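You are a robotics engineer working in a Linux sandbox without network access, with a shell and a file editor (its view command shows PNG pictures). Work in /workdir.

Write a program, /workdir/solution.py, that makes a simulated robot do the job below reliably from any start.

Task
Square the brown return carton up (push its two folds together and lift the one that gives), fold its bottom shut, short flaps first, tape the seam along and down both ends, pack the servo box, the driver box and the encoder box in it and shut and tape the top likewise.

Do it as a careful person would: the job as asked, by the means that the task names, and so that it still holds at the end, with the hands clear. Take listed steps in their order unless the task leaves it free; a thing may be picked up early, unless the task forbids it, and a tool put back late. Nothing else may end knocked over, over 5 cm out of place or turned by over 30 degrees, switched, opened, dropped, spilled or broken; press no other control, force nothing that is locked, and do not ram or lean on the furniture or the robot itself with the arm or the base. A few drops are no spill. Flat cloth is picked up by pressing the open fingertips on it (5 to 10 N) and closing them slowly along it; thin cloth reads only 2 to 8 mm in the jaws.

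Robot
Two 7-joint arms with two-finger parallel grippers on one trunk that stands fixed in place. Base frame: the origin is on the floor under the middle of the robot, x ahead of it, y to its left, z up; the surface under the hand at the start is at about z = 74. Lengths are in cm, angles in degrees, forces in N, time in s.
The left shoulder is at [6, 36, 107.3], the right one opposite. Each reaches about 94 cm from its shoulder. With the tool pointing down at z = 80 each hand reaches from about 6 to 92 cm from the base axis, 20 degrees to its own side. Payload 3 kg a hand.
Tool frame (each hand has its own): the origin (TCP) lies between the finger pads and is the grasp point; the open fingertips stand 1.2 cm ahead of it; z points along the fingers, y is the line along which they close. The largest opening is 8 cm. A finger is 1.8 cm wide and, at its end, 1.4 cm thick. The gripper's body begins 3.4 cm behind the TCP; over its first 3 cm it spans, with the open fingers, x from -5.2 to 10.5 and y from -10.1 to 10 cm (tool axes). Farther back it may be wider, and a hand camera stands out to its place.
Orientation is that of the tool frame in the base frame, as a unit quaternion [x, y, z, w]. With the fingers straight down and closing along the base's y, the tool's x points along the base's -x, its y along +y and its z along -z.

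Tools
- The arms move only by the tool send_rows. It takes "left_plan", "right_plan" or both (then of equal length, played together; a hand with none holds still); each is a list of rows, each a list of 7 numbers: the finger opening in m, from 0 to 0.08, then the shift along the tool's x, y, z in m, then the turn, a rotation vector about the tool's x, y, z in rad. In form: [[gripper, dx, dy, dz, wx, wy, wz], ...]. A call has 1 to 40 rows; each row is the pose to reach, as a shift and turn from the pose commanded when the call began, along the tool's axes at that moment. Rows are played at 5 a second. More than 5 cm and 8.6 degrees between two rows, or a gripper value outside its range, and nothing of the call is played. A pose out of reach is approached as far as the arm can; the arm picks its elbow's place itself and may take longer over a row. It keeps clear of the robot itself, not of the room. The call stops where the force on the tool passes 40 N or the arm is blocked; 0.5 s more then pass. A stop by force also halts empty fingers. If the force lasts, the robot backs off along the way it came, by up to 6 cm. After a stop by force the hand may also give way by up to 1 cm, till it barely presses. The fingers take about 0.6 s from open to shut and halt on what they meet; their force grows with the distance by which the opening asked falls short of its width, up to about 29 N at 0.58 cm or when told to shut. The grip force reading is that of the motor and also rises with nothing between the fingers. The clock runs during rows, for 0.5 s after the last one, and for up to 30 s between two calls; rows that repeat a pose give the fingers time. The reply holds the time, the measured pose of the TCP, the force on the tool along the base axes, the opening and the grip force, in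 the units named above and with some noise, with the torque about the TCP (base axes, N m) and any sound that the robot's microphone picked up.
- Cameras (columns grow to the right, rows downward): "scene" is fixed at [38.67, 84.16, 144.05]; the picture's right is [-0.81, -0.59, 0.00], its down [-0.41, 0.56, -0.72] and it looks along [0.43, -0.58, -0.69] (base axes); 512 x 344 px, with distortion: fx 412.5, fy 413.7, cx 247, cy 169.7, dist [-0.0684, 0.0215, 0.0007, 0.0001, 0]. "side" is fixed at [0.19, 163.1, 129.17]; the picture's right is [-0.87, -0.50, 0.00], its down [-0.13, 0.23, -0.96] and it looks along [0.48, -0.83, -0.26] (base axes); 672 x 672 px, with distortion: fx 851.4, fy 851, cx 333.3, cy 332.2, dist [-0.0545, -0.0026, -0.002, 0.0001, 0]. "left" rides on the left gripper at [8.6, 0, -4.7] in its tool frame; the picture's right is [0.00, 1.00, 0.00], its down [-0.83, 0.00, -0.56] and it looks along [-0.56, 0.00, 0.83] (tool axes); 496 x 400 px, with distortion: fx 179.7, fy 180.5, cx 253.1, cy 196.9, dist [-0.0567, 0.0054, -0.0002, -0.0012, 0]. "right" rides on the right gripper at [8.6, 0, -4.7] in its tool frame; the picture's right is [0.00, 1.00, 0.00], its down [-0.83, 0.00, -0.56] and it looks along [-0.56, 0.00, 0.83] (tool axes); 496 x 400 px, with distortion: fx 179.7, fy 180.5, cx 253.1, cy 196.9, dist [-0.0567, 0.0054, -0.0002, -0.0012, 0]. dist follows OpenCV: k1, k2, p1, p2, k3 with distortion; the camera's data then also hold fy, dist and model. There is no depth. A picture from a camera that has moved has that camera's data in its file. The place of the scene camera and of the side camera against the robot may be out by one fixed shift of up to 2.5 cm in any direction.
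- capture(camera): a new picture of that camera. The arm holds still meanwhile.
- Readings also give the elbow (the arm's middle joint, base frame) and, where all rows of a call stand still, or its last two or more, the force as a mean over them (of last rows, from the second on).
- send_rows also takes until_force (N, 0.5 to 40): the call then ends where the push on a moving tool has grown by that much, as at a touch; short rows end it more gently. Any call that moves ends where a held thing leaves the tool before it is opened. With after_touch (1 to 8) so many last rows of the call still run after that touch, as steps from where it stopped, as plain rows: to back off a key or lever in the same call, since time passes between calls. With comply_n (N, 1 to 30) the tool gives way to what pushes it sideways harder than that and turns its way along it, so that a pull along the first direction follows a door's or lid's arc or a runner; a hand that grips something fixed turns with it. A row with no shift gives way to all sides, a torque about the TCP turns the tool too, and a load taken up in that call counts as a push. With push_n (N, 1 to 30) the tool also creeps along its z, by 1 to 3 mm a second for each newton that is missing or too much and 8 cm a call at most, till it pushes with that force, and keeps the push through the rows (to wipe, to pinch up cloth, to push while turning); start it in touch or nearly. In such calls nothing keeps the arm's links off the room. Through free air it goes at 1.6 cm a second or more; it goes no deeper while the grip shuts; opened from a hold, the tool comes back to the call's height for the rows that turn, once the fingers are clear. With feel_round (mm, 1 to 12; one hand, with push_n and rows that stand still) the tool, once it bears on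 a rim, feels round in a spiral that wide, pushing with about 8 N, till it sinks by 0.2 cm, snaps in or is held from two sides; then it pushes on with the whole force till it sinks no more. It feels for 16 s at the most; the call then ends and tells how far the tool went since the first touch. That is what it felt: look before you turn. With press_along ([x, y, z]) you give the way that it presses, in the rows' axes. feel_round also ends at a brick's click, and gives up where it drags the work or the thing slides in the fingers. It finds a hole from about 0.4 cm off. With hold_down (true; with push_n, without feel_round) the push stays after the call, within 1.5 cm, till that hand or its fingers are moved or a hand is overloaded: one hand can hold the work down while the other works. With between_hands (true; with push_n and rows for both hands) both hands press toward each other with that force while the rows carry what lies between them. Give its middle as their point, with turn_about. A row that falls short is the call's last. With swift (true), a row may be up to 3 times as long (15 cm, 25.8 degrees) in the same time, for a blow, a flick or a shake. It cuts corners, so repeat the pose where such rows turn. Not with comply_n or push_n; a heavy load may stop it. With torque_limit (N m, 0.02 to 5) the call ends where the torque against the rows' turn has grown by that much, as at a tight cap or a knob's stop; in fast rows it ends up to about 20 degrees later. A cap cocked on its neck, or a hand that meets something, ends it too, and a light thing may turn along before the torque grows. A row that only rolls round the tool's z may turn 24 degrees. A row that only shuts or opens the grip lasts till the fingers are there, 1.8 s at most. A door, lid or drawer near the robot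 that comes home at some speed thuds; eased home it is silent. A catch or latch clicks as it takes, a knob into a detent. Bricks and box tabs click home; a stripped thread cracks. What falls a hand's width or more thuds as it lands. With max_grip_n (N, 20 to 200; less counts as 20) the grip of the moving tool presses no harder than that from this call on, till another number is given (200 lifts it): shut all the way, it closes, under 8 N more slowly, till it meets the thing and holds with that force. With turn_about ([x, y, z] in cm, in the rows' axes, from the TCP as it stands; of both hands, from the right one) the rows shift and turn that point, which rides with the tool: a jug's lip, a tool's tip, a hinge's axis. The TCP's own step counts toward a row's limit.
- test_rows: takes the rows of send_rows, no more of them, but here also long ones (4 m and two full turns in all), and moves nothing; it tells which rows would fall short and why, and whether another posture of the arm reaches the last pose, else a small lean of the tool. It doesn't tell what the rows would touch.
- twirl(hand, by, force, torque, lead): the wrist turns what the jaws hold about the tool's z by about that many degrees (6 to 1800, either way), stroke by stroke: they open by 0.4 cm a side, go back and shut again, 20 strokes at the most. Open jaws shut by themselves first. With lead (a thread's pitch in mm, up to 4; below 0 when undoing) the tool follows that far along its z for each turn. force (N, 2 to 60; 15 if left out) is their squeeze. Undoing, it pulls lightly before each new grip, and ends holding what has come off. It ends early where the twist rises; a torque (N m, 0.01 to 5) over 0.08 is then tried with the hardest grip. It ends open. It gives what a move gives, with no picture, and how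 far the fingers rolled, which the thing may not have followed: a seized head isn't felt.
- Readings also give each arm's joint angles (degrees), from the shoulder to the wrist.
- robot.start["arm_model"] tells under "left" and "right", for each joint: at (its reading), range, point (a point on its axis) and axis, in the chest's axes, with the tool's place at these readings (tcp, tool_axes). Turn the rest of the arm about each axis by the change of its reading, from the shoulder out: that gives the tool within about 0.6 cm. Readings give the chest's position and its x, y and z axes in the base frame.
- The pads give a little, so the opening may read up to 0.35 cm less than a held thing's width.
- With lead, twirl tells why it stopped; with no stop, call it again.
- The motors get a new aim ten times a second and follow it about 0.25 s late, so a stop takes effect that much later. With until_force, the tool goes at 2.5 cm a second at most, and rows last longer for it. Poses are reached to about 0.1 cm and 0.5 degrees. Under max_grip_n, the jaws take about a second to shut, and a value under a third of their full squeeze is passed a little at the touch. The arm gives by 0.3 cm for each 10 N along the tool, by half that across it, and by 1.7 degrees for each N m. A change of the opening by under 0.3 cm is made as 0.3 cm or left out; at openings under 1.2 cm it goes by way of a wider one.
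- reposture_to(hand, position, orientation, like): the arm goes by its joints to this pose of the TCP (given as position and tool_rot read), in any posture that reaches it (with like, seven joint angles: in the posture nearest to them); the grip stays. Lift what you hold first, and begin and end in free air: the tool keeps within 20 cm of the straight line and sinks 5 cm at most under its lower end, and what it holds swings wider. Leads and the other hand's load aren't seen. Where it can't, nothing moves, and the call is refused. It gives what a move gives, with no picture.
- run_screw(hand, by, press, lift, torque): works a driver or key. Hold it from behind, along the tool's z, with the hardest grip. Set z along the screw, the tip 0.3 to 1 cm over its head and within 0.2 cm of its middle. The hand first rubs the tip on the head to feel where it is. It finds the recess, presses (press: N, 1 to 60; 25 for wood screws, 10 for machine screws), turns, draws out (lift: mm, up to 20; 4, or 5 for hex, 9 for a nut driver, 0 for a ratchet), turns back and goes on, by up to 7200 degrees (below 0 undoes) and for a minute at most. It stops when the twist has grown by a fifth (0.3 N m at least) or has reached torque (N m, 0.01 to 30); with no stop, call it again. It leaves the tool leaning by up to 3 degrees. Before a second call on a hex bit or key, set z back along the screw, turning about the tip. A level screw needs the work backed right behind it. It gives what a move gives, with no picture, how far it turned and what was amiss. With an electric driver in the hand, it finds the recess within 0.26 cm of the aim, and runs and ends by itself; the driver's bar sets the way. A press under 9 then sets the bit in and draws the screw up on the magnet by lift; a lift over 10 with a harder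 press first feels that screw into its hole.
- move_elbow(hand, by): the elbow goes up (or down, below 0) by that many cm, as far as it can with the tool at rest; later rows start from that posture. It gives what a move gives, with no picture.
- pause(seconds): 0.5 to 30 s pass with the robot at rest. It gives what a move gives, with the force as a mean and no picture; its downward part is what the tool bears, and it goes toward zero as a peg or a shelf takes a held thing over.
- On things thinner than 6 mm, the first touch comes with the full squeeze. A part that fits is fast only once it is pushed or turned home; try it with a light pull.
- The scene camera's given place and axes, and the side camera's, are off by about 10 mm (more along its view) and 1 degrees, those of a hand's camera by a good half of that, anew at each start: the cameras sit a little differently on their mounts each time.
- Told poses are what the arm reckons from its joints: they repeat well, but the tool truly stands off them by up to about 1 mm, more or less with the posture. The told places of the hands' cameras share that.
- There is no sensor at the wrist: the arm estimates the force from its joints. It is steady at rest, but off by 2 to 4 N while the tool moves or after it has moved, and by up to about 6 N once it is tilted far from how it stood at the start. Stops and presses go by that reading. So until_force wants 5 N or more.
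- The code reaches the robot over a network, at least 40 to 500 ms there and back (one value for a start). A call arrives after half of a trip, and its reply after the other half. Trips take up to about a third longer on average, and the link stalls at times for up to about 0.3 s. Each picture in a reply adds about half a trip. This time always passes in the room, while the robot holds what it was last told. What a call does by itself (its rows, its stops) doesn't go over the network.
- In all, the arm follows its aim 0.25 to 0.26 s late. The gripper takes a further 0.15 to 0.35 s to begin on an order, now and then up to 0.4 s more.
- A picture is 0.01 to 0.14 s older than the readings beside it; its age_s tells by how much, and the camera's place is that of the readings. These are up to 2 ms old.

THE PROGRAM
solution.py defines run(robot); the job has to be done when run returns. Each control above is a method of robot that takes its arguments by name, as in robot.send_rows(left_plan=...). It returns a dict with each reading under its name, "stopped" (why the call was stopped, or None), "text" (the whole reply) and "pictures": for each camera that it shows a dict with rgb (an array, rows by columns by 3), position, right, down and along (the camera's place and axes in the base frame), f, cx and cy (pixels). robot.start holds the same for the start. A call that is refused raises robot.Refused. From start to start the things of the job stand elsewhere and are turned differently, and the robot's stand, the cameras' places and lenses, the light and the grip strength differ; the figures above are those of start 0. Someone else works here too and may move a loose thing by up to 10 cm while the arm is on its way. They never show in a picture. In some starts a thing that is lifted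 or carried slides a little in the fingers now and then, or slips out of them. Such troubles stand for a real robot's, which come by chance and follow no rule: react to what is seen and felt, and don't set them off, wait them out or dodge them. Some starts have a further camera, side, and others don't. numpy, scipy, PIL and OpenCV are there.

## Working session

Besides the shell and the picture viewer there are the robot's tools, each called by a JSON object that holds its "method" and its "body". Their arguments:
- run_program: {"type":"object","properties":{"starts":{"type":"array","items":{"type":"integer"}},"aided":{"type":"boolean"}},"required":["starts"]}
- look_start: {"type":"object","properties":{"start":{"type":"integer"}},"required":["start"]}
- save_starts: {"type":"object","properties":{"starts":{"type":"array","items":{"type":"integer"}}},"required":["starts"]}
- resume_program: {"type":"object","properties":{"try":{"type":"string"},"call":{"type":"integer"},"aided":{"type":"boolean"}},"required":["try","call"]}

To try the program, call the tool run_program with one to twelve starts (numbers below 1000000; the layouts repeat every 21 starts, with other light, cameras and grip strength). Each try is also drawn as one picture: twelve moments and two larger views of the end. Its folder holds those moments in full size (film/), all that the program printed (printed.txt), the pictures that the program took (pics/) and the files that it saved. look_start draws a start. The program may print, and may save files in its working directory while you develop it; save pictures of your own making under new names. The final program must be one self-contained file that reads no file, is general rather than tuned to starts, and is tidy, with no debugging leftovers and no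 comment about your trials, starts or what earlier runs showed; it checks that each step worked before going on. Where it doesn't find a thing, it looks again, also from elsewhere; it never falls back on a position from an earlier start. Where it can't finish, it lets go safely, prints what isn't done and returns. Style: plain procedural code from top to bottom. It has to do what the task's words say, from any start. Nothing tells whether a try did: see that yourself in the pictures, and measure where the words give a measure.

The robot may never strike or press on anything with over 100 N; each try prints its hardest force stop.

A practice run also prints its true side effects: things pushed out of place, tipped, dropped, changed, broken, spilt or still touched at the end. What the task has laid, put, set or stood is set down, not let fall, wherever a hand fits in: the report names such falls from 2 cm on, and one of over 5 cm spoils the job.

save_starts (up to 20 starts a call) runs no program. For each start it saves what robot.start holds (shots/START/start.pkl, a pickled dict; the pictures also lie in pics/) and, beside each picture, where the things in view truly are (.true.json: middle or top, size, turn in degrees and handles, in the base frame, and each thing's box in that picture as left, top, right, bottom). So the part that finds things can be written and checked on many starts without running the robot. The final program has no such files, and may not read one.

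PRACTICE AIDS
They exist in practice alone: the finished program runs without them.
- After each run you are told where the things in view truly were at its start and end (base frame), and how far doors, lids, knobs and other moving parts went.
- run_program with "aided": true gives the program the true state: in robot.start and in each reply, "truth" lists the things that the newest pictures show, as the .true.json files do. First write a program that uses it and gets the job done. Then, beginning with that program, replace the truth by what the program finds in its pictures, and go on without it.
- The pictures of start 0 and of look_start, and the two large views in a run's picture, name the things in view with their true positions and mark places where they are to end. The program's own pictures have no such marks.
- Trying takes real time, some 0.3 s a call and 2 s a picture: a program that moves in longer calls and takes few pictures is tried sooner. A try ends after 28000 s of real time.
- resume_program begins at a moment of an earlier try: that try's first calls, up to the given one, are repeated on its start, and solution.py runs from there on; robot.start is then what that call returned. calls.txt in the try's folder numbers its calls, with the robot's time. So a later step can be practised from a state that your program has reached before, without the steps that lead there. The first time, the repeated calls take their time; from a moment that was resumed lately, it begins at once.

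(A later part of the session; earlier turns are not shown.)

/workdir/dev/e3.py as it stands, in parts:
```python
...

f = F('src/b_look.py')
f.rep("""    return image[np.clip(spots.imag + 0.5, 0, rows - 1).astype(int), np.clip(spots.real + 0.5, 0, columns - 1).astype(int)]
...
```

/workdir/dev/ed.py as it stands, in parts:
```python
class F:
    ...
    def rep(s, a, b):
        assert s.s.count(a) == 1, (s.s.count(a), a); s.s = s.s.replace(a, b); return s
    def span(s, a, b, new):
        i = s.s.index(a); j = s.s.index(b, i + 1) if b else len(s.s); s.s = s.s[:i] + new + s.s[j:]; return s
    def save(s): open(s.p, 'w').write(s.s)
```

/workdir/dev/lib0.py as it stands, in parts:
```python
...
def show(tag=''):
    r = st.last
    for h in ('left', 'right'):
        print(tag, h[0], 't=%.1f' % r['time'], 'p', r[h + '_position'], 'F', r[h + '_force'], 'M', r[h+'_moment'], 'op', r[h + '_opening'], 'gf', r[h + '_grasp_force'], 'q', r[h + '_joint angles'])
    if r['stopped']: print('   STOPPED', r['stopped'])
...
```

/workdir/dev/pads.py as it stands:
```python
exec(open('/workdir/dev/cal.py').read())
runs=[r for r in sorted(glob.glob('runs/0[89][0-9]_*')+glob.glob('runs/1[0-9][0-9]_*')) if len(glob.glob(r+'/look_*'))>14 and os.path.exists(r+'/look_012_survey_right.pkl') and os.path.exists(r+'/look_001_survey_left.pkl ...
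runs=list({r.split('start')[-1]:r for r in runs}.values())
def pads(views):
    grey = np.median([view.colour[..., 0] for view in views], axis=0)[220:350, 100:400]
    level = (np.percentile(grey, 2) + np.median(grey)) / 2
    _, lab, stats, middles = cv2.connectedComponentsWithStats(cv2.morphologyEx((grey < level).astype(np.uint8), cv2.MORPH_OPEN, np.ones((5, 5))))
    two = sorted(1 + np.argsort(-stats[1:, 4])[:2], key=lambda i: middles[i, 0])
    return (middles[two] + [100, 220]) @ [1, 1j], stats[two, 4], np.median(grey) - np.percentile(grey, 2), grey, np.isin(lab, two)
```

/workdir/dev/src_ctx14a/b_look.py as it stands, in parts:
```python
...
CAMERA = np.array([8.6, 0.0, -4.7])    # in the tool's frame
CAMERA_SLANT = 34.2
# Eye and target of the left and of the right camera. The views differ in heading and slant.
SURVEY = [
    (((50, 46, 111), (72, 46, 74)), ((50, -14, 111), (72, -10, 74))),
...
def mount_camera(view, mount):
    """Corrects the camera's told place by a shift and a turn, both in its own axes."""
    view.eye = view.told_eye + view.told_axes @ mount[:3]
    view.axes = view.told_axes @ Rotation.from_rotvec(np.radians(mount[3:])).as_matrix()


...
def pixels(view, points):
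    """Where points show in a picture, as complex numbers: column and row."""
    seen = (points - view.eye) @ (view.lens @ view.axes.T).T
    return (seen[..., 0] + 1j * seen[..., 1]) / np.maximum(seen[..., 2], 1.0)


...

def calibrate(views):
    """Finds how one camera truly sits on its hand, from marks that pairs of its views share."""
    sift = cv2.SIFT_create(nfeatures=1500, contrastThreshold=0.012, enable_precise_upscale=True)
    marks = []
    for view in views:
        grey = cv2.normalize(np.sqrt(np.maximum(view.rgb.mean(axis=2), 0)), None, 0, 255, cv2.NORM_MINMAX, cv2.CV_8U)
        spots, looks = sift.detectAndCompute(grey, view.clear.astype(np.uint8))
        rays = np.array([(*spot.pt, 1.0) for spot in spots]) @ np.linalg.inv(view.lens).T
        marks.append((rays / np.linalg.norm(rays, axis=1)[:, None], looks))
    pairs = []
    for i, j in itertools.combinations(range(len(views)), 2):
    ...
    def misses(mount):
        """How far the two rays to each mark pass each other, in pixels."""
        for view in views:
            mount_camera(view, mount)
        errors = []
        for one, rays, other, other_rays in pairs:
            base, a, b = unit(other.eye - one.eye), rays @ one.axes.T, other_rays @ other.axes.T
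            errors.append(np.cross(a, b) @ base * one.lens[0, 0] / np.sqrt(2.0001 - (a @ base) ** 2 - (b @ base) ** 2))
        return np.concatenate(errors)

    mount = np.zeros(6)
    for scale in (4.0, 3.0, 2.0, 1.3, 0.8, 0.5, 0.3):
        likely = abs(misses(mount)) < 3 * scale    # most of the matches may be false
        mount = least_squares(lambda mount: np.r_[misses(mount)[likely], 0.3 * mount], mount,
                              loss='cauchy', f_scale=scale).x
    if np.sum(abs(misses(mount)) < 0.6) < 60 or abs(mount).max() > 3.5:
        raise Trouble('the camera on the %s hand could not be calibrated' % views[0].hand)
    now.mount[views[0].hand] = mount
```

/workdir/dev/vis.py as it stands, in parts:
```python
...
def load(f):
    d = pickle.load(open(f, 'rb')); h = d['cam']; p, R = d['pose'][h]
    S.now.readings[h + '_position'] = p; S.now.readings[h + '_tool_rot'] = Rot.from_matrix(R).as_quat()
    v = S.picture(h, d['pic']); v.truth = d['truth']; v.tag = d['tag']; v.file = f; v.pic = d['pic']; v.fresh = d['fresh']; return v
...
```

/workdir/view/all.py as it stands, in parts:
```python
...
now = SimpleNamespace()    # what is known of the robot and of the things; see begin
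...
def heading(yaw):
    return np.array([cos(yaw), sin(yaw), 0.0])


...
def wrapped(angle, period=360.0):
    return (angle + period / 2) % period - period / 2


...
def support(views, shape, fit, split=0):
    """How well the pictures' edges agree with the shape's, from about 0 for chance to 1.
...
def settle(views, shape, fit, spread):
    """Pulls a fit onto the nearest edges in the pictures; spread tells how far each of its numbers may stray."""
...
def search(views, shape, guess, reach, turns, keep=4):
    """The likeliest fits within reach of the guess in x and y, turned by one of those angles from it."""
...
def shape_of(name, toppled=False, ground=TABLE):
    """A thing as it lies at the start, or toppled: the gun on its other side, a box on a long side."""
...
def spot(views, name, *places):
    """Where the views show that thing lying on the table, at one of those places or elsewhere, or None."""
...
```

```bash
cd /workdir && cat > /tmp/e.py <<'EOF'
exec(open('/workdir/dev/ed.py').read())
f=F('src/b_look.py')
f.rep("""CAMERA_SLANT = 34.2
""","""CAMERA_SLANT = 34.2
PADS = np.array([[-4.7, 4.5, 9.17], [4.7, 4.5, 9.17]])    # the open fingers' pads, in the camera's told frame
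""")
f.span("def calibrate(views):","    sift = cv2","""def dark_pads(views):
    \"\"\"Where the middles of both pads show. Unlike the room behind them, they are the same in all views.\"\"\"
    grey = np.median([view.colour[210:360, 80:420, 0] for view in views], axis=0)
    dark = np.uint8(grey < (np.percentile(grey, 2) + np.median(grey)) / 2)
    _, _, stats, middles = cv2.connectedComponentsWithStats(cv2.morphologyEx(dark, cv2.MORPH_OPEN, np.ones((5, 5))))
    return np.sort((middles[1 + np.argsort(-stats[1:, cv2.CC_STAT_AREA])[:2]] + [80, 210]) @ [1, 1j])


def calibrate(views):
    \"\"\"Finds how one camera truly sits on its hand, from the pads and from marks that pairs of its views share.\"\"\"
""")
f.span("    mount = np.zeros(6)\n","    if np.sum(abs(misses","""    def pad_misses(mount):
        view = views[0]
        mount_camera(view, mount)
        errors = pixels(view, view.told_eye + PADS @ view.told_axes.T) - pads
        return np.r_[errors.real, errors.imag]

    pads = dark_pads(views)
    mount = least_squares(lambda mount: np.r_[pad_misses(mount), 2 * mount[3:]], np.zeros(6)).x
    for scale in (3.0, 1.5, 0.8):
        likely = abs(misses(mount)) < 3 * scale    # most of the matches may be false
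        mount = least_squares(lambda mount: np.r_[misses(mount)[likely], np.tile(pad_misses(mount), 20)], mount,
                              loss='cauchy', f_scale=scale).x
""")
f.save()
EOF
python3 /tmp/e.py && cat > dev/t.py <<'EOF'
exec(open('/workdir/dev/pads.py').read())
T={**pickle.load(open('dev/truem0.pkl','rb')),**pickle.load(open('dev/truem1.pkl','rb'))}; K=list(T)[int(sys.argv[1])::2]
E=[]
for r,h in K:
    fs=sorted(glob.glob(r+'/look_*')); vs=[load(f) for f in fs[:12] if h in f]
    S.calibrate(vs); E.append(S.now.mount[h]-T[r,h][0])
    if '241' in r or '1003' in r: print(r,h,S.now.mount[h],T[r,h])
e=np.array(E); d=np.linalg.norm(e[:,:3]+np.cross(np.radians(e[:,3:]),[0,-3,22]),axis=1)
print('sd',e.std(0),'mean',e.mean(0),'point err 50/90/99/max',np.percentile(d,[50,90,99,100]),K[d.argmax()])
EOF
export OMP_NUM_THREADS=1 OPENBLAS_NUM_THREADS=1; (python3 dev/t.py 0 & python3 dev/t.py 1; wait); sed -n 255,276p runs/105_start237/log.txt | cut -c1-150
```

```text
runs/101_start1003 left [-0.29 -0.24  0.14 -0.23  0.38  0.11] (array([-0.2 , -0.27,  0.08, -0.26,  0.33,  0.28]), 14)
runs/101_start1003 right [ 0.46  0.11  0.1  -0.17  0.12 -0.07] (array([ 0.45,  0.16,  0.17, -0.15, -0.04, -0.09]), 18)
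runs/105_start241 right [-0.58  0.26  0.03 -0.18 -0.53 -0.23] (array([-0.41,  0.18,  0.11, -0.36, -1.31, -0.08]), 18)
sd [0.09 0.08 0.12 0.11 0.2  0.18] mean [-0.04 -0.02 -0.01 -0.02  0.09 -0.12] point err 50/90/99/max [0.15 0.23 0.26 0.27] ('runs/091_start166', 'right')
runs/105_start241 left [ 0.04 -0.3   0.75  0.19  0.04 -0.52] (array([ 0.17, -0.18,  0.69,  0.18, -0.34, -0.68]), 10)
sd [0.08 0.07 0.09 0.11 0.17 0.17] mean [-0.03 -0.01 -0.01 -0.01  0.08 -0.1 ] point err 50/90/99/max [0.11 0.19 0.27 0.33] ('runs/105_start239', 'left')
276 rest_both:255 L58.1,46.0,106.0 F0,0,0 R58.0,-25.1,106.1 F0,1,0 |   
277 look_down:673 L79.5,69.6,91.4 F0,2,2 |   
279 look_down:673 L81.2,66.2,90.8 F0,2,1 |   
   found driver box [84.41 67.47] -117 s0.88 err [-0.29  0.17] -0.9
281 pick_up:842 L83.9,67.0,81.6 F0,2,2 o6.80 |   
   pre driver box s0.96
283 pick_up:845 L83.9,67.0,76.6 F0,1,3 o6.80 |   
284 shut_jaws:836 L83.9,67.0,76.6 F1,2,3 o4.68 | [drive_84.3,67.5,75.5_y-117_t0]  
   grip left 20.5
285 put_down:861 L67.7,60.9,77.9 F-1,0,1 o4.68 | lb=90 lw=90 [drive_67.1,60.7,76.8_y0_t8]  
286 put_down:862 L67.7,60.9,76.8 F-1,-1,4 o4.65 | [drive_67.1,60.7,75.7_y0_t6]  
287 release:855 L67.7,60.9,76.7 F-0,1,1 o6.86 | [drive_67.1,60.6,75.5_y0_t0]  
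288 put_down:864 L67.7,61.0,84.6 F-1,0,0 o6.86 |   
289 look_down:673 L67.3,61.1,89.4 F-1,2,1 |   
291 look_down:673 L67.3,60.9,89.3 F-0,1,2 |   
   found driver box [66.42 61.06] 0 s0.73 err [-0.68  0.46] 0.4
293 pick_up:842 L66.6,61.0,82.1 F-0,0,-1 o6.80 |   
   pre driver box s0.75
295 pick_up:845 L66.6,61.0,77.1 F1,2,1 o6.80 |   
296 shut_jaws:836 L66.6,61.0,77.1 F1,-1,1 o4.87 | [drive_67.1,60.8,75.5_y0_t0]  stopped in row 1 (left hand): the force on the tool passed its limit a
   grip left 0.0
297 pack:1010 L66.6,61.0,78.2 F-0,2,-0 o4.48 | [drive_67.2,60.9,76.5_y0_t0]  
```

```bash
cd /workdir && grep "^296" runs/105_start237/log.txt | cut -c100-500; cat > dev/t.py <<'EOF'
exec(open('/workdir/dev/pads.py').read())
R=[r for r in runs if int(r.split('/')[1][:3])>=95][int(sys.argv[1])::2]; out=[]
for r in R:
    fs=sorted(glob.glob(r+'/look_*')); old=pickle.load(open(fs[14],'rb')); S.now.edge=old['edge']
    for h in S.HANDS: S.calibrate([load(f) for f in fs[:12] if h in f])
    new=dict(S.now.mount); i=12
    while i<len(fs)-1:
        tag=fs[i].split('_')[-2]; n={'servo':'servo box','driver':'driver box','encoder':'encoder box','tape':S.GUN,'flat':S.FLAT}.get(tag)
        if not n or fs[i+1].split('_')[-2]!=tag: i+=1; continue
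        vs=[load(f) for f in fs[i:i+2]]; i+=2
        tn={S.GUN:'red tape gun',S.FLAT:'brown return carton'}.get(n,n); t=vs[1].truth.get(tn)
        if not t or tn not in vs[1].fresh or t.get('tilt') or t['centre'][2]>77: continue
        c=np.array(t['centre'])+7*(n==S.FLAT)*S.heading(t['yaw'])
        if np.linalg.norm((c-vs[1].eye)[:2])>22: continue
        row=[r,fs[i-1][-22:],n]
        for M in (old['mount'],new):
            for v in vs: S.mount_camera(v,M[v.hand])
            x=S.spot(vs,n,c+[0.7,-0.6,0])
            row.append((np.linalg.norm((x.centre-c)[:2]),x.score,S.wrapped(x.yaw-t['yaw'],180)) if x else (9,0,0))
        out.append(row)
pickle.dump(out,open('/tmp/ev%s.pkl'%sys.argv[1],'wb'))
EOF
export OMP_NUM_THREADS=1 OPENBLAS_NUM_THREADS=1; (timeout 570 python3 dev/t.py 0 & timeout 570 python3 dev/t.py 1; wait); cat > dev/t2.py <<'EOF'
import pickle,numpy as np
np.set_printoptions(precision=2,suppress=True)
o=pickle.load(open('/tmp/ev0.pkl','rb'))+pickle.load(open('/tmp/ev1.pkl','rb'))
for n in sorted({r[2] for r in o}):
    for k in (3,4):
        a=np.array([r[k] for r in o if r[2]==n]); print(n,len(a),'old' if k==3 else 'new','err',np.percentile(a[:,0],[50,90,100]),'score',np.percentile(a[:,1],[0,5,50]))
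for r in o:
    if r[4][0]>0.45 or r[4][1]<0.7: print(r[:3],np.array(r[3:]).ravel())
EOF
python3 dev/t2.py
```

```text
eft hand): the force on the tool passed its limit at 40 N (the readings are from after the stop); the commanded pose is now the measured one
driver box 77 old err [0.15 0.26 0.45] score [0.77 0.84 0.88]
driver box 77 new err [0.11 0.18 0.54] score [0.81 0.84 0.89]
encoder box 150 old err [0.19 0.48 9.  ] score [0.   0.59 0.8 ]
encoder box 150 new err [0.13 0.22 0.66] score [0.65 0.74 0.82]
flat carton 99 old err [0.18 0.54 0.7 ] score [0.62 0.71 0.8 ]
flat carton 99 new err [0.12 0.33 0.48] score [0.65 0.7  0.82]
servo box 93 old err [0.14 0.28 0.42] score [0.78 0.8  0.89]
servo box 93 new err [0.1  0.16 0.28] score [0.81 0.87 0.9 ]
tape gun 284 old err [0.21 0.47 9.  ] score [0.   0.68 0.87]
tape gun 284 new err [0.15 0.29 9.  ] score [0.   0.81 0.88]
['runs/098_start200', 'look_024_flat_left.pkl', 'flat carton'] [ 0.58  0.82 -0.03  0.47  0.86  0.12]
['runs/098_start200', 'look_026_flat_left.pkl', 'flat carton'] [0.55 0.79 0.1  0.45 0.83 0.26]
['runs/101_start227', 'look_019_flat_left.pkl', 'flat carton'] [0.31 0.81 0.17 0.47 0.83 0.48]
['runs/101_start229', 'look_024_flat_left.pkl', 'flat carton'] [0.25 0.67 1.79 0.16 0.68 1.31]
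['runs/105_start237', '_014_encoder_right.pkl', 'encoder box'] [ 0.14  0.84 -0.39  0.53  0.65 -0.37]
['runs/105_start237', 'ok_069_driver_left.pkl', 'driver box'] [ 0.26  0.9  -0.29  0.54  0.81  0.03]
['runs/105_start239', 'look_026_flat_left.pkl', 'flat carton'] [ 0.12  0.84 -0.37  0.48  0.81  0.2 ]
['runs/105_start239', 'ook_096_tape_right.pkl', 'tape gun'] [0.22 0.87 0.49 0.09 0.59 2.53]
['runs/095_start199', 'look_029_flat_left.pkl', 'flat carton'] [0.31 0.69 1.89 0.17 0.7  1.66]
['runs/098_start219', 'look_024_flat_left.pkl', 'flat carton'] [ 0.14  0.71 -0.28  0.21  0.67 -0.51]
['runs/098_start219', 'look_026_flat_left.pkl', 'flat carton'] [ 0.18  0.69 -1.1   0.19  0.65 -1.32]
['runs/101_start222', 'ook_019_tape_right.pkl', 'tape gun'] [0.24 0.88 0.01 9.   0.   0.  ]
['runs/101_start222', 'ook_105_tape_right.pkl', 'tape gun'] [9 0 0 9 0 0]
['runs/101_start226', 'look_031_flat_left.pkl', 'flat carton'] [0.2  0.62 1.65 0.16 0.65 1.7 ]
['runs/105_start234', '_019_encoder_right.pkl', 'encoder box'] [0.45 0.7  0.43 0.66 0.66 0.52]
```

```bash
cd /workdir && cat > dev/t.py <<'EOF'
exec(open('/workdir/dev/pads.py').read())
st=S.settle
for r,k,n in (('101_start222',19,S.GUN),('101_start222',105,S.GUN),('105_start239',96,S.GUN),('105_start237',14,'encoder box'),('105_start237',69,'driver box'),('105_start234',19,'encoder box')):
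    r='runs/'+r; fs=sorted(glob.glob(r+'/look_*')); S.now.edge=pickle.load(open(fs[14],'rb'))['edge']
    for h in S.HANDS: S.calibrate([load(f) for f in fs[:12] if h in f])
    vs=[load(f) for f in fs[k-2:k]]; t=vs[1].truth[{S.GUN:'red tape gun'}.get(n,n)]; c=np.array(t['centre']); print(r,k,t['centre'],t['yaw'],t.get('tilt'))
    shape=S.shape_of(n); turns=np.arange(0,360,10 if n in S.BOXES else 5)
    for g in S.search(vs,shape,np.r_[c[:2]+[0.7,-0.6],0],3.0 if n in S.BOXES else 6.0,turns):
        f=S.settle(vs,shape,g,[2,2,10]); f2=S.settle(vs,shape,f,[2,2,10]); tr=np.r_[c[:2],t['yaw']]
        print('   ',g-tr,f-tr,'%.2f'%S.support(vs,shape,f,n==S.GUN),f2-tr,'%.2f'%S.support(vs,shape,f2,n==S.GUN))
    print('    true',[round(S.support(vs,shape,S.settle(vs,shape,tr+[0,0,a],[2,2,10]),n==S.GUN),2) for a in (0,180)])
EOF
OMP_NUM_THREADS=1 python3 dev/t.py
```

```text
runs/101_start222 19 [76.9, 0.0, 76.9] 12.0 0
    [  5.5   4.8 208. ] [  5.49   4.96 208.93] -0.04 [  5.42   5.   210.09] -0.06
    [  4.3   5.4 228. ] [  4.41   5.47 227.08] -0.04 [  4.47   5.46 226.17] -0.04
    [  6.1   4.2 193. ] [  6.24   4.25 193.32] -0.08 [  6.24   4.25 193.25] -0.09
    [  6.7  -0.  128. ] [  6.68   0.08 126.61] 0.14 [  6.67   0.07 126.31] 0.12
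    true [np.float64(0.88), np.float64(-0.13)]
runs/101_start222 105 [76.9, 0.3, 76.9] 12.0 0
    [  5.5   4.8 208. ] [  5.54   4.89 208.32] -0.06 [  5.54   4.89 208.37] -0.05
    [  6.7   3.6 183. ] [  6.65   3.65 183.07] -0.13 [  6.65   3.66 183.15] -0.13
    [ 0.1 -0.   3. ] [-0.   -0.06  3.34] 0.41 [ 0.   -0.08  3.56] 0.36
    [  4.3   5.4 228. ] [  4.34   5.47 228.48] -0.05 [  4.32   5.48 228.77] -0.05
    true [np.float64(0.84), np.float64(-0.12)]
runs/105_start239 96 [77.9, -2.7, 76.9] -13.0 0
    [  0.1  -0.  363. ] [  0.07   0.06 362.53] 0.59 [  0.02   0.16 360.78] 0.87
    [  5.5   3.6 243. ] [  5.55   3.7  242.33] -0.05 [  5.57   3.7  242.13] -0.06
    [  6.7   3.  223. ] [  6.57   2.95 223.08] -0.06 [  6.56   2.96 223.4 ] -0.07
    [  4.3   4.2 263. ] [  4.21   4.09 263.74] -0.02 [  4.13   4.1  264.84] 0.01
    true [np.float64(0.87), np.float64(-0.08)]
runs/105_start237 14 [74.3, -18.6, 75.7] 60.0 0
    [-0.5  0.   0. ] [-0.5   0.17 -0.37] 0.65 [-0.5   0.17 -0.36] 0.65
    [ -0.5   0.  180. ] [ -0.47   0.15 179.73] 0.58 [ -0.46   0.16 179.68] 0.57
    [  3.7  -1.8 190. ] [  3.61  -1.98 187.58] 0.37 [  3.61  -1.88 186.68] 0.36
    [  0.1  -3.  260. ] [ -0.06  -2.86 262.9 ] 0.20 [ -0.11  -2.82 263.13] 0.20
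    true [np.float64(0.84), np.float64(0.56)]
runs/105_start237 69 [67.1, 60.6, 75.5] 0.0 0
    [-0.5  0.   0. ] [-0.54  0.06  0.03] 0.81 [-0.54  0.06  0.03] 0.81
    [ -0.5   0.  180. ] [ -0.54   0.01 179.95] 0.63 [ -0.54   0.01 179.94] 0.63
    [  0.1   0.6 350. ] [ -0.02   0.54 351.81] 0.60 [ -0.17   0.45 353.57] 0.64
    [ -0.5  -3.6 180. ] [ -0.53  -3.44 180.1 ] 0.44 [ -0.53  -3.44 180.1 ] 0.44
    true [np.float64(0.9), np.float64(0.72)]
runs/105_start234 19 [81.5, -23.2, 75.7] -162.0 0
    [ -0.5   0.  362. ] [ -0.66   0.03 360.52] 0.66 [ -0.66   0.03 360.53] 0.66
    [  0.1   0.  182. ] [ -0.06  -0.15 180.45] 0.59 [ -0.06  -0.15 180.45] 0.59
    [  0.7  -2.4 372. ] [  0.81  -2.35 370.76] 0.18 [  0.9   -2.26 369.65] 0.18
    [ -1.7  -2.4 452. ] [ -1.82  -2.31 450.21] 0.31 [ -1.82  -2.31 450.17] 0.31
    true [np.float64(0.86), np.float64(0.59)]
```

```bash
cd /workdir; wc -l src/*.py; cat src/b_model.py; cat dev/t.py
```

```text
  257 src/a_base.py
  121 src/b_look.py
  121 src/b_model.py
  323 src/b_things.py
  936 src/c_job.py
 1758 total


# ------------------------------------------------------------------ fitting shapes to pictures
# A shape is a function that gives blocks in a thing's own frame, each a corner and three edges.
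# A fit is a vector: x, y and yaw of that frame, then the arguments of the shape.

def block(x, y, z):
    """An upright block between those pairs of limits."""
    return np.vstack([[x[0], y[0], z[0]], np.diag([x[1] - x[0], y[1] - y[0], z[1] - z[0]])])


def placed(shape, fit):
    """The shape's blocks in the base frame."""
    blocks = np.array(shape(*fit[3:]), float) @ turned(Z, fit[2]).T
    blocks[:, 0, :2] += fit[:2]
    return blocks


def outline(view, blocks, spacing):
    """Marks along the edges that the view shows: their blocks, their places in them and their edges' axes."""
    inverse = np.linalg.inv(blocks[:, 1:])
    eyes = np.einsum('bi,bij->bj', view.eye - blocks[:, 0], inverse)
    sizes = np.linalg.norm(blocks[:, 1:], axis=2)
    marks = []
    for number, axis, first, second in itertools.product(range(len(blocks)), range(3), (0, 1), (0, 1)):
        others = [(axis + 1) % 3, (axis + 2) % 3]
        facing = sum((eyes[number, other] - side) * (side - 0.5) > 0 for other, side in zip(others, (first, second)))
        if sizes[number, axis] > 0.8 and (facing == 1 or facing == 2 and sizes[number].min() > 1):
            count = math.ceil(sizes[number, axis] / spacing)
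            marks += [(number, axis, *np.roll([(k + 0.5) / count, first, second], axis)) for k in range(count)]
    marks = np.array(marks)
    points = on_blocks(blocks, marks)[0]
    starts = np.einsum('mbi,bij->mbj', points[:, None] - blocks[:, 0], inverse)
    inset = np.minimum(0.05 / sizes, 0.49)
    crossings = (np.array([inset, 1 - inset])[:, None] - starts) / (eyes - starts + 1e-9)
    hidden = np.maximum(crossings.min(axis=0).max(axis=2), 0) < np.minimum(crossings.max(axis=0).min(axis=2), 1)
    return marks[~hidden.any(axis=1) & (values_at(view.clear, pixels(view, points)) > 0)]


def on_blocks(blocks, marks):
    """The places of the marks and the directions of their edges."""
    numbers, axes = marks[:, :2].astype(int).T
    edges = blocks[numbers, 1 + axes]
    return (blocks[numbers, 0] + np.einsum('mi,mij->mj', marks[:, 2:], blocks[numbers, 1:]),
            edges / np.linalg.norm(edges, axis=1)[:, None])


def normals_at(view, points, directions):
    """The normals of edges in the picture, and the pixels to a cm along them."""
    ahead = (pixels(view, points + 0.1 * directions) - pixels(view, points)) * 10
    return 1j * ahead / (abs(ahead) + 1e-9), abs(ahead)


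def support(views, shape, fit, split=0):
    """How well the pictures' edges agree with the shape's, from about 0 for chance to 1.

    With split, the blocks before that number and the others are judged apart, and the worse part counts.
    """
    blocks, agreement, length = placed(shape, fit), np.zeros(2), np.zeros(2)
    for view in views:
        marks = outline(view, blocks, 0.7)
        points, directions = on_blocks(blocks, marks)
        normals, scale = normals_at(view, points, directions)
        parts = np.array([marks[:, 0] >= split, marks[:, 0] < split]) * scale
        agreement += parts @ (values_at(view.lines, pixels(view, points)) / normals ** 2).real
        length += parts.sum(axis=1)
    return min((agreement / np.maximum(length, 150))[:2 if split else 1])


def settle(views, shape, fit, spread):
    """Pulls a fit onto the nearest edges in the pictures; spread tells how far each of its numbers may stray."""
    start = fit = np.array(fit, float)
    for reach in (5.0, 3.5, 2.5, 2.0):
        blocks, aims = placed(shape, fit), []
        offsets = np.arange(-reach, reach + 0.1, 0.5)
        for view in views:
            marks = outline(view, blocks, 0.6)
            points, directions = on_blocks(blocks, marks)
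            normals, scale = normals_at(view, points, directions)
            across = pixels(view, points)[:, None] + normals[:, None] * offsets
            edges = map_coordinates(view.edges, [across.imag, across.real], order=1)
            profile = np.sqrt(np.maximum((edges / normals[:, None] ** 2).real, 0))
            before, peak, after = profile[:, :-2], profile[:, 1:-1], profile[:, 2:]
            merit = (peak > before) * (peak >= after) * peak / (peak + 0.05) * np.exp(-(offsets[1:-1] / reach) ** 2)
            best = np.arange(len(marks)), merit.argmax(axis=1)
            nudge = 0.25 * (after - before)[best] / np.maximum((2 * peak - before - after)[best], 1e-9)
            aims.append((view, marks, across[:, 1:-1][best] + np.clip(nudge, -0.3, 0.3) * normals, normals,
                         merit[best] ** 2 * scale / 5))

        def errors(fit):
            blocks = placed(shape, fit)
            misses = [((pixels(view, on_blocks(blocks, marks)[0]) - spots) / normals).real / (0.25 * reach)
                      for view, marks, spots, normals, _ in aims]
            return np.concatenate([np.sqrt(aim[4] * np.log1p(miss ** 2)) * np.sign(miss)
                                   for aim, miss in zip(aims, misses)] + [(fit - start) / spread])

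        fit = least_squares(errors, fit, x_scale=spread, max_nfev=12).x
    return fit


def search(views, shape, guess, reach, turns, keep=4):
    """The likeliest fits within reach of the guess in x and y, turned by one of those angles from it."""
    xs, ys = (np.arange(-extent, extent + 0.1, 0.6) for extent in np.broadcast_to(reach, 2))
    shifts = np.stack(np.meshgrid(xs, ys, [0.0], indexing='ij'), axis=-1).astype(np.float32)
    scores = np.zeros((len(turns), len(xs), len(ys)))
    for view in views:
        lines = cv2.GaussianBlur(view.lines.real, (0, 0), 1.5) + 1j * cv2.GaussianBlur(view.lines.imag, (0, 0), 1.5)
        for score, turn in zip(scores, turns):
            blocks = placed(shape, np.r_[guess[:2], guess[2] + turn, guess[3:]])
            points, directions = on_blocks(blocks, outline(view, blocks, 2.0))
            normals, scale = normals_at(view, points, directions)
            score += (values_at(lines, pixels(view, shifts + points)) @ (scale / normals ** 2)).real
    peaks = np.argwhere(scores == maximum_filter(scores, 5))
    peaks = peaks[np.argsort(-scores[tuple(peaks.T)])[:keep]]
    return [np.r_[guess[0] + xs[i], guess[1] + ys[j], guess[2] + turns[k], guess[3:]] for k, i, j in peaks]


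def best_fit(views, shape, guesses, spread, split=0):
    """The support and the fit of that guess which settles best."""
    fits = [settle(views, shape, guess, spread) for guess in guesses]
    return max(((support(views, shape, fit, split), fit) for fit in fits), key=lambda pair: pair[0])
exec(open('/workdir/dev/pads.py').read())
st=S.settle
for r,k,n in (('101_start222',19,S.GUN),('101_start222',105,S.GUN),('105_start239',96,S.GUN),('105_start237',14,'encoder box'),('105_start237',69,'driver box'),('105_start234',19,'encoder box')):
    r='runs/'+r; fs=sorted(glob.glob(r+'/look_*')); S.now.edge=pickle.load(open(fs[14],'rb'))['edge']
    for h in S.HANDS: S.calibrate([load(f) for f in fs[:12] if h in f])
    vs=[load(f) for f in fs[k-2:k]]; t=vs[1].truth[{S.GUN:'red tape gun'}.get(n,n)]; c=np.array(t['centre']); print(r,k,t['centre'],t['yaw'],t.get('tilt'))
    shape=S.shape_of(n); turns=np.arange(0,360,10 if n in S.BOXES else 5)
    for g in S.search(vs,shape,np.r_[c[:2]+[0.7,-0.6],0],3.0 if n in S.BOXES else 6.0,turns):
        f=S.settle(vs,shape,g,[2,2,10]); f2=S.settle(vs,shape,f,[2,2,10]); tr=np.r_[c[:2],t['yaw']]
        print('   ',g-tr,f-tr,'%.2f'%S.support(vs,shape,f,n==S.GUN),f2-tr,'%.2f'%S.support(vs,shape,f2,n==S.GUN))
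    print('    true',[round(S.support(vs,shape,S.settle(vs,shape,tr+[0,0,a],[2,2,10]),n==S.GUN),2) for a in (0,180)])
```

```bash
cd /workdir; cat src/b_things.py
```

```text
# ------------------------------------------------------------------ finding the things

GUN, FLAT = 'tape gun', 'flat carton'
# How far the left, right, far and near flap are folded in.
UNFOLDED, FOLDED, SHUT, SPREAD = (0, 0, 0, 0), (88, 88, 38, 38), (90, 90, 90, 90), (-65, -65, -52, -52)
GUN_PLATE = [(8.0, 4.1), (-4.0, 3.7), (-4.0, -2.1), (6.7, -2.2), (14.6, 4.3)]    # on top when the gun is toppled
DEPTH = WALL / 2 + FLAP    # from the middle of the walls to the tips of unfolded flaps
TOPS = {**{name: size[2] for name, size in BOXES.items()}, GUN: 5.35, FLAT: 0.9}


def strokes(points, height):
    """Thin blocks that stand for an edge through those points."""
    points = [at_height(point, height) for point in points]
    return [np.array([a, b - a, 0.02 * unit(np.cross(b - a, Z)), 0.02 * Z]) for a, b in zip(points, points[1:])]


def ring(x, y, radius, angles):
    """An arc on the upper face of the gun's roll."""
    return strokes([[x, y, 0] + radius * heading(angle) for angle in angles], TABLE + TOPS[GUN])


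def size_of(name, toppled):
    length, width, height = BOXES[name]
    return (length, height, width) if toppled else (length, width, height)


def shape_of(name, toppled=False, ground=TABLE):
    """A thing as it lies at the start, or toppled: the gun on its other side, a box on a long side."""
    if name == GUN and toppled:
        blocks = [block((-15.25, -4.0), (0.78, 2.82), (TABLE + 0.9, TABLE + 3.2))]
        blocks += strokes(GUN_PLATE, TABLE + 5.5) + ring(3.7, -0.92, 5.35, range(195, 346, 25))
    elif name == GUN:
        blocks = [block((-15.25, -2.5), (-2.82, -0.78), (TABLE + 1.75, TABLE + 4.05))]
        blocks += ring(3.7, 0.92, 3.62, np.linspace(0, 360, 17)) + ring(3.7, 0.92, 5.35, np.linspace(0, 360, 17))
    elif name == FLAT:
        blocks = [block(np.array([-0.5, 0.5]) * (LENGTH + WIDTH), (-DEPTH, DEPTH), (TABLE, TABLE + TOPS[name]))]
    else:
        length, width, height = size_of(name, toppled)
        ends, top = (-length / 2, length / 2), ground + height
        bottom = ground if ground == TABLE else top - 0.02    # inside the carton only its lid shows
        stripe = block(ends, (-0.43 * width, -0.335 * width), (top, top + 0.02))
        blocks = [block(ends, (-width / 2, width / 2), (bottom, top))] + ([] if toppled else [stripe])
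    return lambda: blocks


def ways_to_lie(name):
    """Whether a thing may be toppled: only if it has slipped out of the fingers."""
    return (False, True) if name in now.fallen else (False,)


def thing_at(centre, yaw, toppled=False, **more):
    """Where a thing lies: along is the way of its yaw, and across points to the right of that."""
    along = heading(yaw)
    return SimpleNamespace(centre=at_height(centre, 0.0), yaw=yaw, along=along, across=np.cross(along, Z),
                           toppled=toppled, **more)


def colours_at(view, points):
    """The colours of those points, and NaN where the view does not show them."""
    spots = pixels(view, points)
    shown = (values_at(view.clear, spots) > 0) & ((points - view.eye) @ view.axes[:, 2] > 1.5)
    return np.where(shown[..., None], values_at(view.colour, spots), np.nan)


def from_above(views, height):
    """A grid over the table at that height, and its colours against the table's own."""
    xs, ys = np.arange(now.edge, now.edge + 46, 0.5), np.arange(-42, 86, 0.5)
    grid = np.stack(np.meshgrid(xs, ys, [TABLE + height], indexing='ij'), axis=-1)[:, :, 0]
    total, count = np.zeros(grid.shape), np.full(grid.shape[:2], 0.05)
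    for view in views:
        colours = colours_at(view, grid)
        shown = np.isfinite(colours[..., 0])
        table = colours[shown & (abs(grid[..., 0] - now.edge - 16) < 13) & (abs(grid[..., 1] - 30) < 52)]
        if len(table) > 100:
            palest = table[np.argsort(table[:, 1] + table[:, 2])[len(table) // 20:len(table) // 3]]
            weight = shown * (30 / np.linalg.norm(grid - view.eye, axis=2)) ** 3
            total += weight[..., None] * np.nan_to_num(colours - np.median(palest, axis=0))
            count += weight
    return grid, total / count[..., None]


def likeness(views, name):
    """A grid over the table, and how much that thing's colours show round each of its places, 1 being plenty."""
    def blurred(image, radius):
        return cv2.GaussianBlur(image, (0, 0), 2 * radius, borderType=cv2.BORDER_CONSTANT)

    grid, colours = from_above(views, TOPS[name])
    red, yellow = colours[..., 1], colours[..., 2]
    if name == 'servo box':
        score = blurred(np.clip(-2 * np.maximum(red, yellow), 0, 0.5), 2)
    elif name == 'driver box':
        score = blurred(np.clip(2 * np.minimum(-red, yellow + 0.05), 0, 0.5), 2)
    elif name == 'encoder box':    # white, with a red stripe
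        ground = cv2.morphologyEx(colours[..., 1:], cv2.MORPH_OPEN, np.ones((5, 5)))
        white = maximum_filter(np.linalg.norm(ground, axis=2), 5) < 0.22
        score = 20 * blurred(np.clip(red - ground[..., 0] - 0.04, 0, 0.2) * white, 1.5)
    elif name == GUN:
        score = blurred(np.clip(red - yellow, 0, 0.6), 3)
    else:
        score = blurred(np.exp(-((red - 0.17) ** 2 + (yellow - 0.22) ** 2) / 0.12 ** 2), 7)
    return grid, score


def slit_darkness(views, flat):
    """How dark the slits between the flaps are where they should lie."""
    ends = np.r_[np.arange(5.5, 11, 0.5), -np.arange(5.5, 11, 0.5)]
    points = (at_height(flat.centre, TABLE + 1.3) + ends[:, None, None] * flat.across
              + ((WIDTH - LENGTH) / 2 + np.arange(-1.2, 1.3, 0.1))[:, None] * flat.along)
    greys = np.concatenate([colours_at(view, points)[..., 0] for view in views])
    greys = greys[np.isfinite(greys).all(axis=1)]
    return np.sum(np.median(greys, axis=1) - greys.min(axis=1))


def spot(views, name, *places):
    """Where the views show that thing lying on the table, at one of those places or elsewhere, or None."""
    def fitted(toppled):
        shape = shape_of(name, toppled)
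        turns = np.arange(0, 180 if name == FLAT else 360, 10 if name in BOXES else 5)
        guesses = search(near, shape, np.r_[place[:2], 0.0], 3.0 if name in BOXES else 6.0, turns)
        return *best_fit(near, shape, guesses, [2, 2, 10], split=name == GUN), toppled

    grid, colour = likeness(views, name)
    peaks = (colour == maximum_filter(colour, 11)) & (colour > 0.04)
    for place in [*places, *grid[peaks][np.argsort(-colour[peaks])[:4]]]:
        place = at_height(place, TABLE + TOPS[name])
        near = [view for view in views if np.isfinite(colours_at(view, place)[0])]
        near = sorted(near, key=lambda view: np.linalg.norm(view.eye - place))[:4]
        if not near:
            continue
        score, fit, toppled = max(map(fitted, ways_to_lie(name)), key=lambda found: found[0])
        hue = colour[np.linalg.norm(grid[..., :2] - fit[:2], axis=2) < 2].max(initial=0)
        if score > 0.55 and hue > 0.04:
            both_ways = [thing_at(fit, wrapped(fit[2] + turn), toppled, score=score) for turn in (0, 180)]
            now.seen[name] = max(both_ways, key=partial(slit_darkness, near)) if name == FLAT else both_ways[0]
            return now.seen[name]
    return None


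def still_there(view, name):
    """Whether a picture from just over the grip shows the thing where it was seen."""
    thing, shape = now.seen[name], shape_of(name)
    if name == GUN:    # its handle is red up to the roll
        colours = colours_at(view, at_height(thing.centre + 1.8 * thing.across, TABLE + 4)
                             + np.outer([-10, -7, -4.5, 0.5], thing.along))
        return list(colours[:, 1] - colours[:, 2] > 0.45) == [True, True, True, False]
    guesses = search([view], shape, np.r_[thing.centre[:2], thing.yaw], 0.6, (-4, -2, 0, 2, 4))
    return best_fit([view], shape, guesses, [0.3, 0.3, 2])[0] > 0.35


def survey(shift=0.0):
    """Pictures of the whole table from both hands."""
    rest_both()
    views = []
    for pair in SURVEY:
        move_both([looking(np.add(eye, [0, shift, abs(shift)]), target) for eye, target in pair])
        views += [photo(hand) for hand in HANDS]
    rest_both()
    return views


def find_table():
    """Calibrates both cameras, finds the table's front edge and chooses the site of the work."""
    def edge():
        return [block((0, 0.02), (-35, 45), (TABLE - 0.02, TABLE))]

    views = survey()
    for hand in HANDS:
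        calibrate([view for view in views if view.hand == hand])
    guesses = search(views, edge, np.array([55.0, SITE_Y, 0.0]), (11.4, 0), np.arange(-6, 7), keep=3)
    score, fit = best_fit(views, edge, guesses, [1, 0.01, 2])
    if score < 0.3:
        raise Trouble("the table's edge was not seen")
    now.edge, now.site = fit[0], np.array([fit[0] + 9.5, SITE_Y, 0.0])
    for name in TOPS:
        spot(views, name)


def hand_for(place):
    return 'left' if place[1] > SITE_Y else 'right'


def look_down(hand, place, back, up, bearing=0.0):
    """A picture of that place from so far back toward the shoulder, or round from there, and so far up."""
    target = at_height(place, TABLE + 2)
    away = heading(yaw_of(target - SHOULDER[hand]) + bearing)
    poses = [looking(target - (back + more) * away + up * Z, target) for more in range(30)]
    now.opening[hand] = 8.0
    travel(hand, next((pose for pose in poses if within_reach(hand, pose)), poses[-1]))
    return photo(hand)


def find(name):
    """Looks closely at a thing where it was last seen, and over the whole table when it is not there."""
    back, up = (9, 18) if name in BOXES else (12, 25)
    for shift in (0, 0, 3, -3):
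        if name in now.seen:
            expected = now.seen.pop(name).centre
            hand = {GUN: 'right', FLAT: 'left'}.get(name) or hand_for(expected)
            views = [look_down(hand, expected, back, up, bearing) for bearing in (-45 * SIDE[hand], 0)]
            thing = spot(views, name, expected)
            if thing and np.linalg.norm(thing.centre - expected) < 6:
                return thing
        if name not in now.seen:
            spot(survey(shift), name)
    raise Trouble('the %s was not found' % name)


def hinges(carton, end, short):
    """The hinge's middle and the outward direction of the left hand's flap and of the right hand's."""
    out, half = (carton.along, LENGTH / 2) if short else (carton.across, WIDTH / 2)
    middle = at_height(carton.centre, RIM[end] - BOARD * short)
    return [(middle + half * out, out), (middle - half * out, -out)]


def carton_shape(state):
    """The carton lying on a long wall, open or with its far end shut, or standing with its bottom or top up."""
    half_x, half_y = LENGTH / 2 + BOARD, WIDTH / 2 + BOARD

    def lying(shear):
        far_end = DEPTH if state == 'open' else WALL / 2 + BOARD
        body = block((-half_x, half_x), (-far_end, DEPTH), (TABLE, TABLE + 2 * half_y))
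        body[0, 0] -= WIDTH / 2 * sin(shear)
        body[3] = WIDTH * X * sin(shear) + (WIDTH * cos(shear) + 2 * BOARD) * Z
        return [body]

    def standing(shear, *folds):
        blocks = [block((-half_x, half_x), (-half_y, half_y), (TABLE, RIM[state]))]
        flaps = [flap for short in (True, False) for flap in hinges(thing_at(0 * X, 0), state, short)]
        for (hinge, out), fold, length in zip(flaps, folds, (WIDTH, WIDTH, LENGTH, LENGTH)):
            side = np.cross(Z, out) * (length - 0.5)
            blocks.append([hinge - side / 2, side, FLAP * (Z * cos(fold) - out * sin(fold)),
                           BOARD * (out * cos(fold) + Z * sin(fold))])
        return np.array(blocks) @ np.array([X, Y + X * sin(shear), Z])

    return standing if state in RIM else lying


def fit_carton(views, expected, reach):
    """The carton in that state, within reach of where it is expected, with its shear and the folds of its flaps."""
    def refolded(fit):
        for i in range(4, len(fit)):
            options = [np.r_[fit[:i], fold, fit[i + 1:]] for fold in np.arange(-78, 105 if i < 6 else 60, 6)]
            fit = max(options, key=lambda fit: support(views, shape, fit) - 4e-4 * abs(fit[i] - folds[i - 4]))
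        return fit

    state, shape, folds = expected.state, carton_shape(expected.state), expected.folds
    if state in now.taped:
        shape, folds = lambda shear: carton_shape(state)(shear, *SHUT), ()
    spread = [2, 2, 10, 2 if state in RIM else 8] + [15] * len(folds)
    fits = []
    for shear in range(-87, 15, 6) if state == 'open' else [0]:
        fits += search(views, shape, np.r_[expected.centre[:2], expected.yaw, shear, folds], reach,
                       np.arange(-reach, reach + 1) * 4, keep=3)
    fits = sorted(fits, key=lambda fit: -support(views, shape, fit))[:5]
    for _ in range(2):
        score, fit = best_fit(views, shape, map(refolded, fits), spread)
        fits = [fit]
    return thing_at(fit, fit[2], shear=fit[3], folds=fit[4:], score=score, views=views, state=state)


def carton_views(carton, round_by):
    """Two pictures from opposite corners; the left hand takes both where the right cannot take one."""
    centre, yaw, top = carton.centre, carton.yaw, RIM.get(carton.state, TABLE + 11)
    target = at_height(centre, (TABLE + top) / 2 + 2)
    offsets = [(-17, 21), (-17, -21)] if yaw < 130 else [(-20, 15), (12, 21)]
    both_hands = yaw < 130 and 'right' not in now.held
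    if both_hands:
        round_by += np.clip(yaw - 90, -20, 25)
    eyes = [at_height(centre, top + 22) + turned(Z, round_by) @ [*offset, 0] for offset in offsets]
    now.opening['left'] = 8.0
    if both_hands:
        now.opening['right'] = 8.0
        travel_both([looking(eye, target) for eye in eyes])
        return [photo(hand) for hand in HANDS]
    if 'right' not in now.held:
        rest('right')
    views = []
    for eye in eyes[::-1]:
        travel('left', looking(np.maximum(eye, -3.0), target))    # not too near the right arm
        views.append(photo('left'))
    return views


def expect(state, folds=(), centre=None, yaw=90.0):
    """Notes how the carton will be after the coming move: near that place, or else near the site."""
    before = now.carton if now.carton and now.carton.views else None
    now.carton = thing_at(now.site if centre is None else centre, yaw, state=state, folds=folds, views=None,
                          before=before)


def expect_folds(folds):
    expect(now.carton.state, folds, now.carton.centre, now.carton.yaw)


def find_carton():
    """The carton as it was found last, or as it is found anew if something may have touched it since.

    After a move that was broken off it may as well be as it was before that move, or half way.
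    """
    expected = now.carton
    if expected.views:
        return expected
    options = [expected]
    if now.broken_off and expected.before:
        before = expected.before
        options += [before, thing_at((before.centre + expected.centre) / 2, (before.yaw + expected.yaw) / 2,
                                     state=expected.state, folds=expected.folds)]
    fits = []
    for round_by, reach, least in ((0, 5, 0.45), (15, 12, 0.45), (-15, 12, 0.39)):
        views = None
        for option in options:
            if not views or np.linalg.norm(option.centre - expected.centre) > 6:
                views = carton_views(option, round_by)
            fits.append(fit_carton(views, option, reach))
            if fits[-1].score > 0.65:
                break
        carton = max(fits, key=lambda fit: fit.score)
        if carton.score > least:
            now.carton, now.broken_off = carton, False
            return carton
    raise Trouble('the carton was not found')
```

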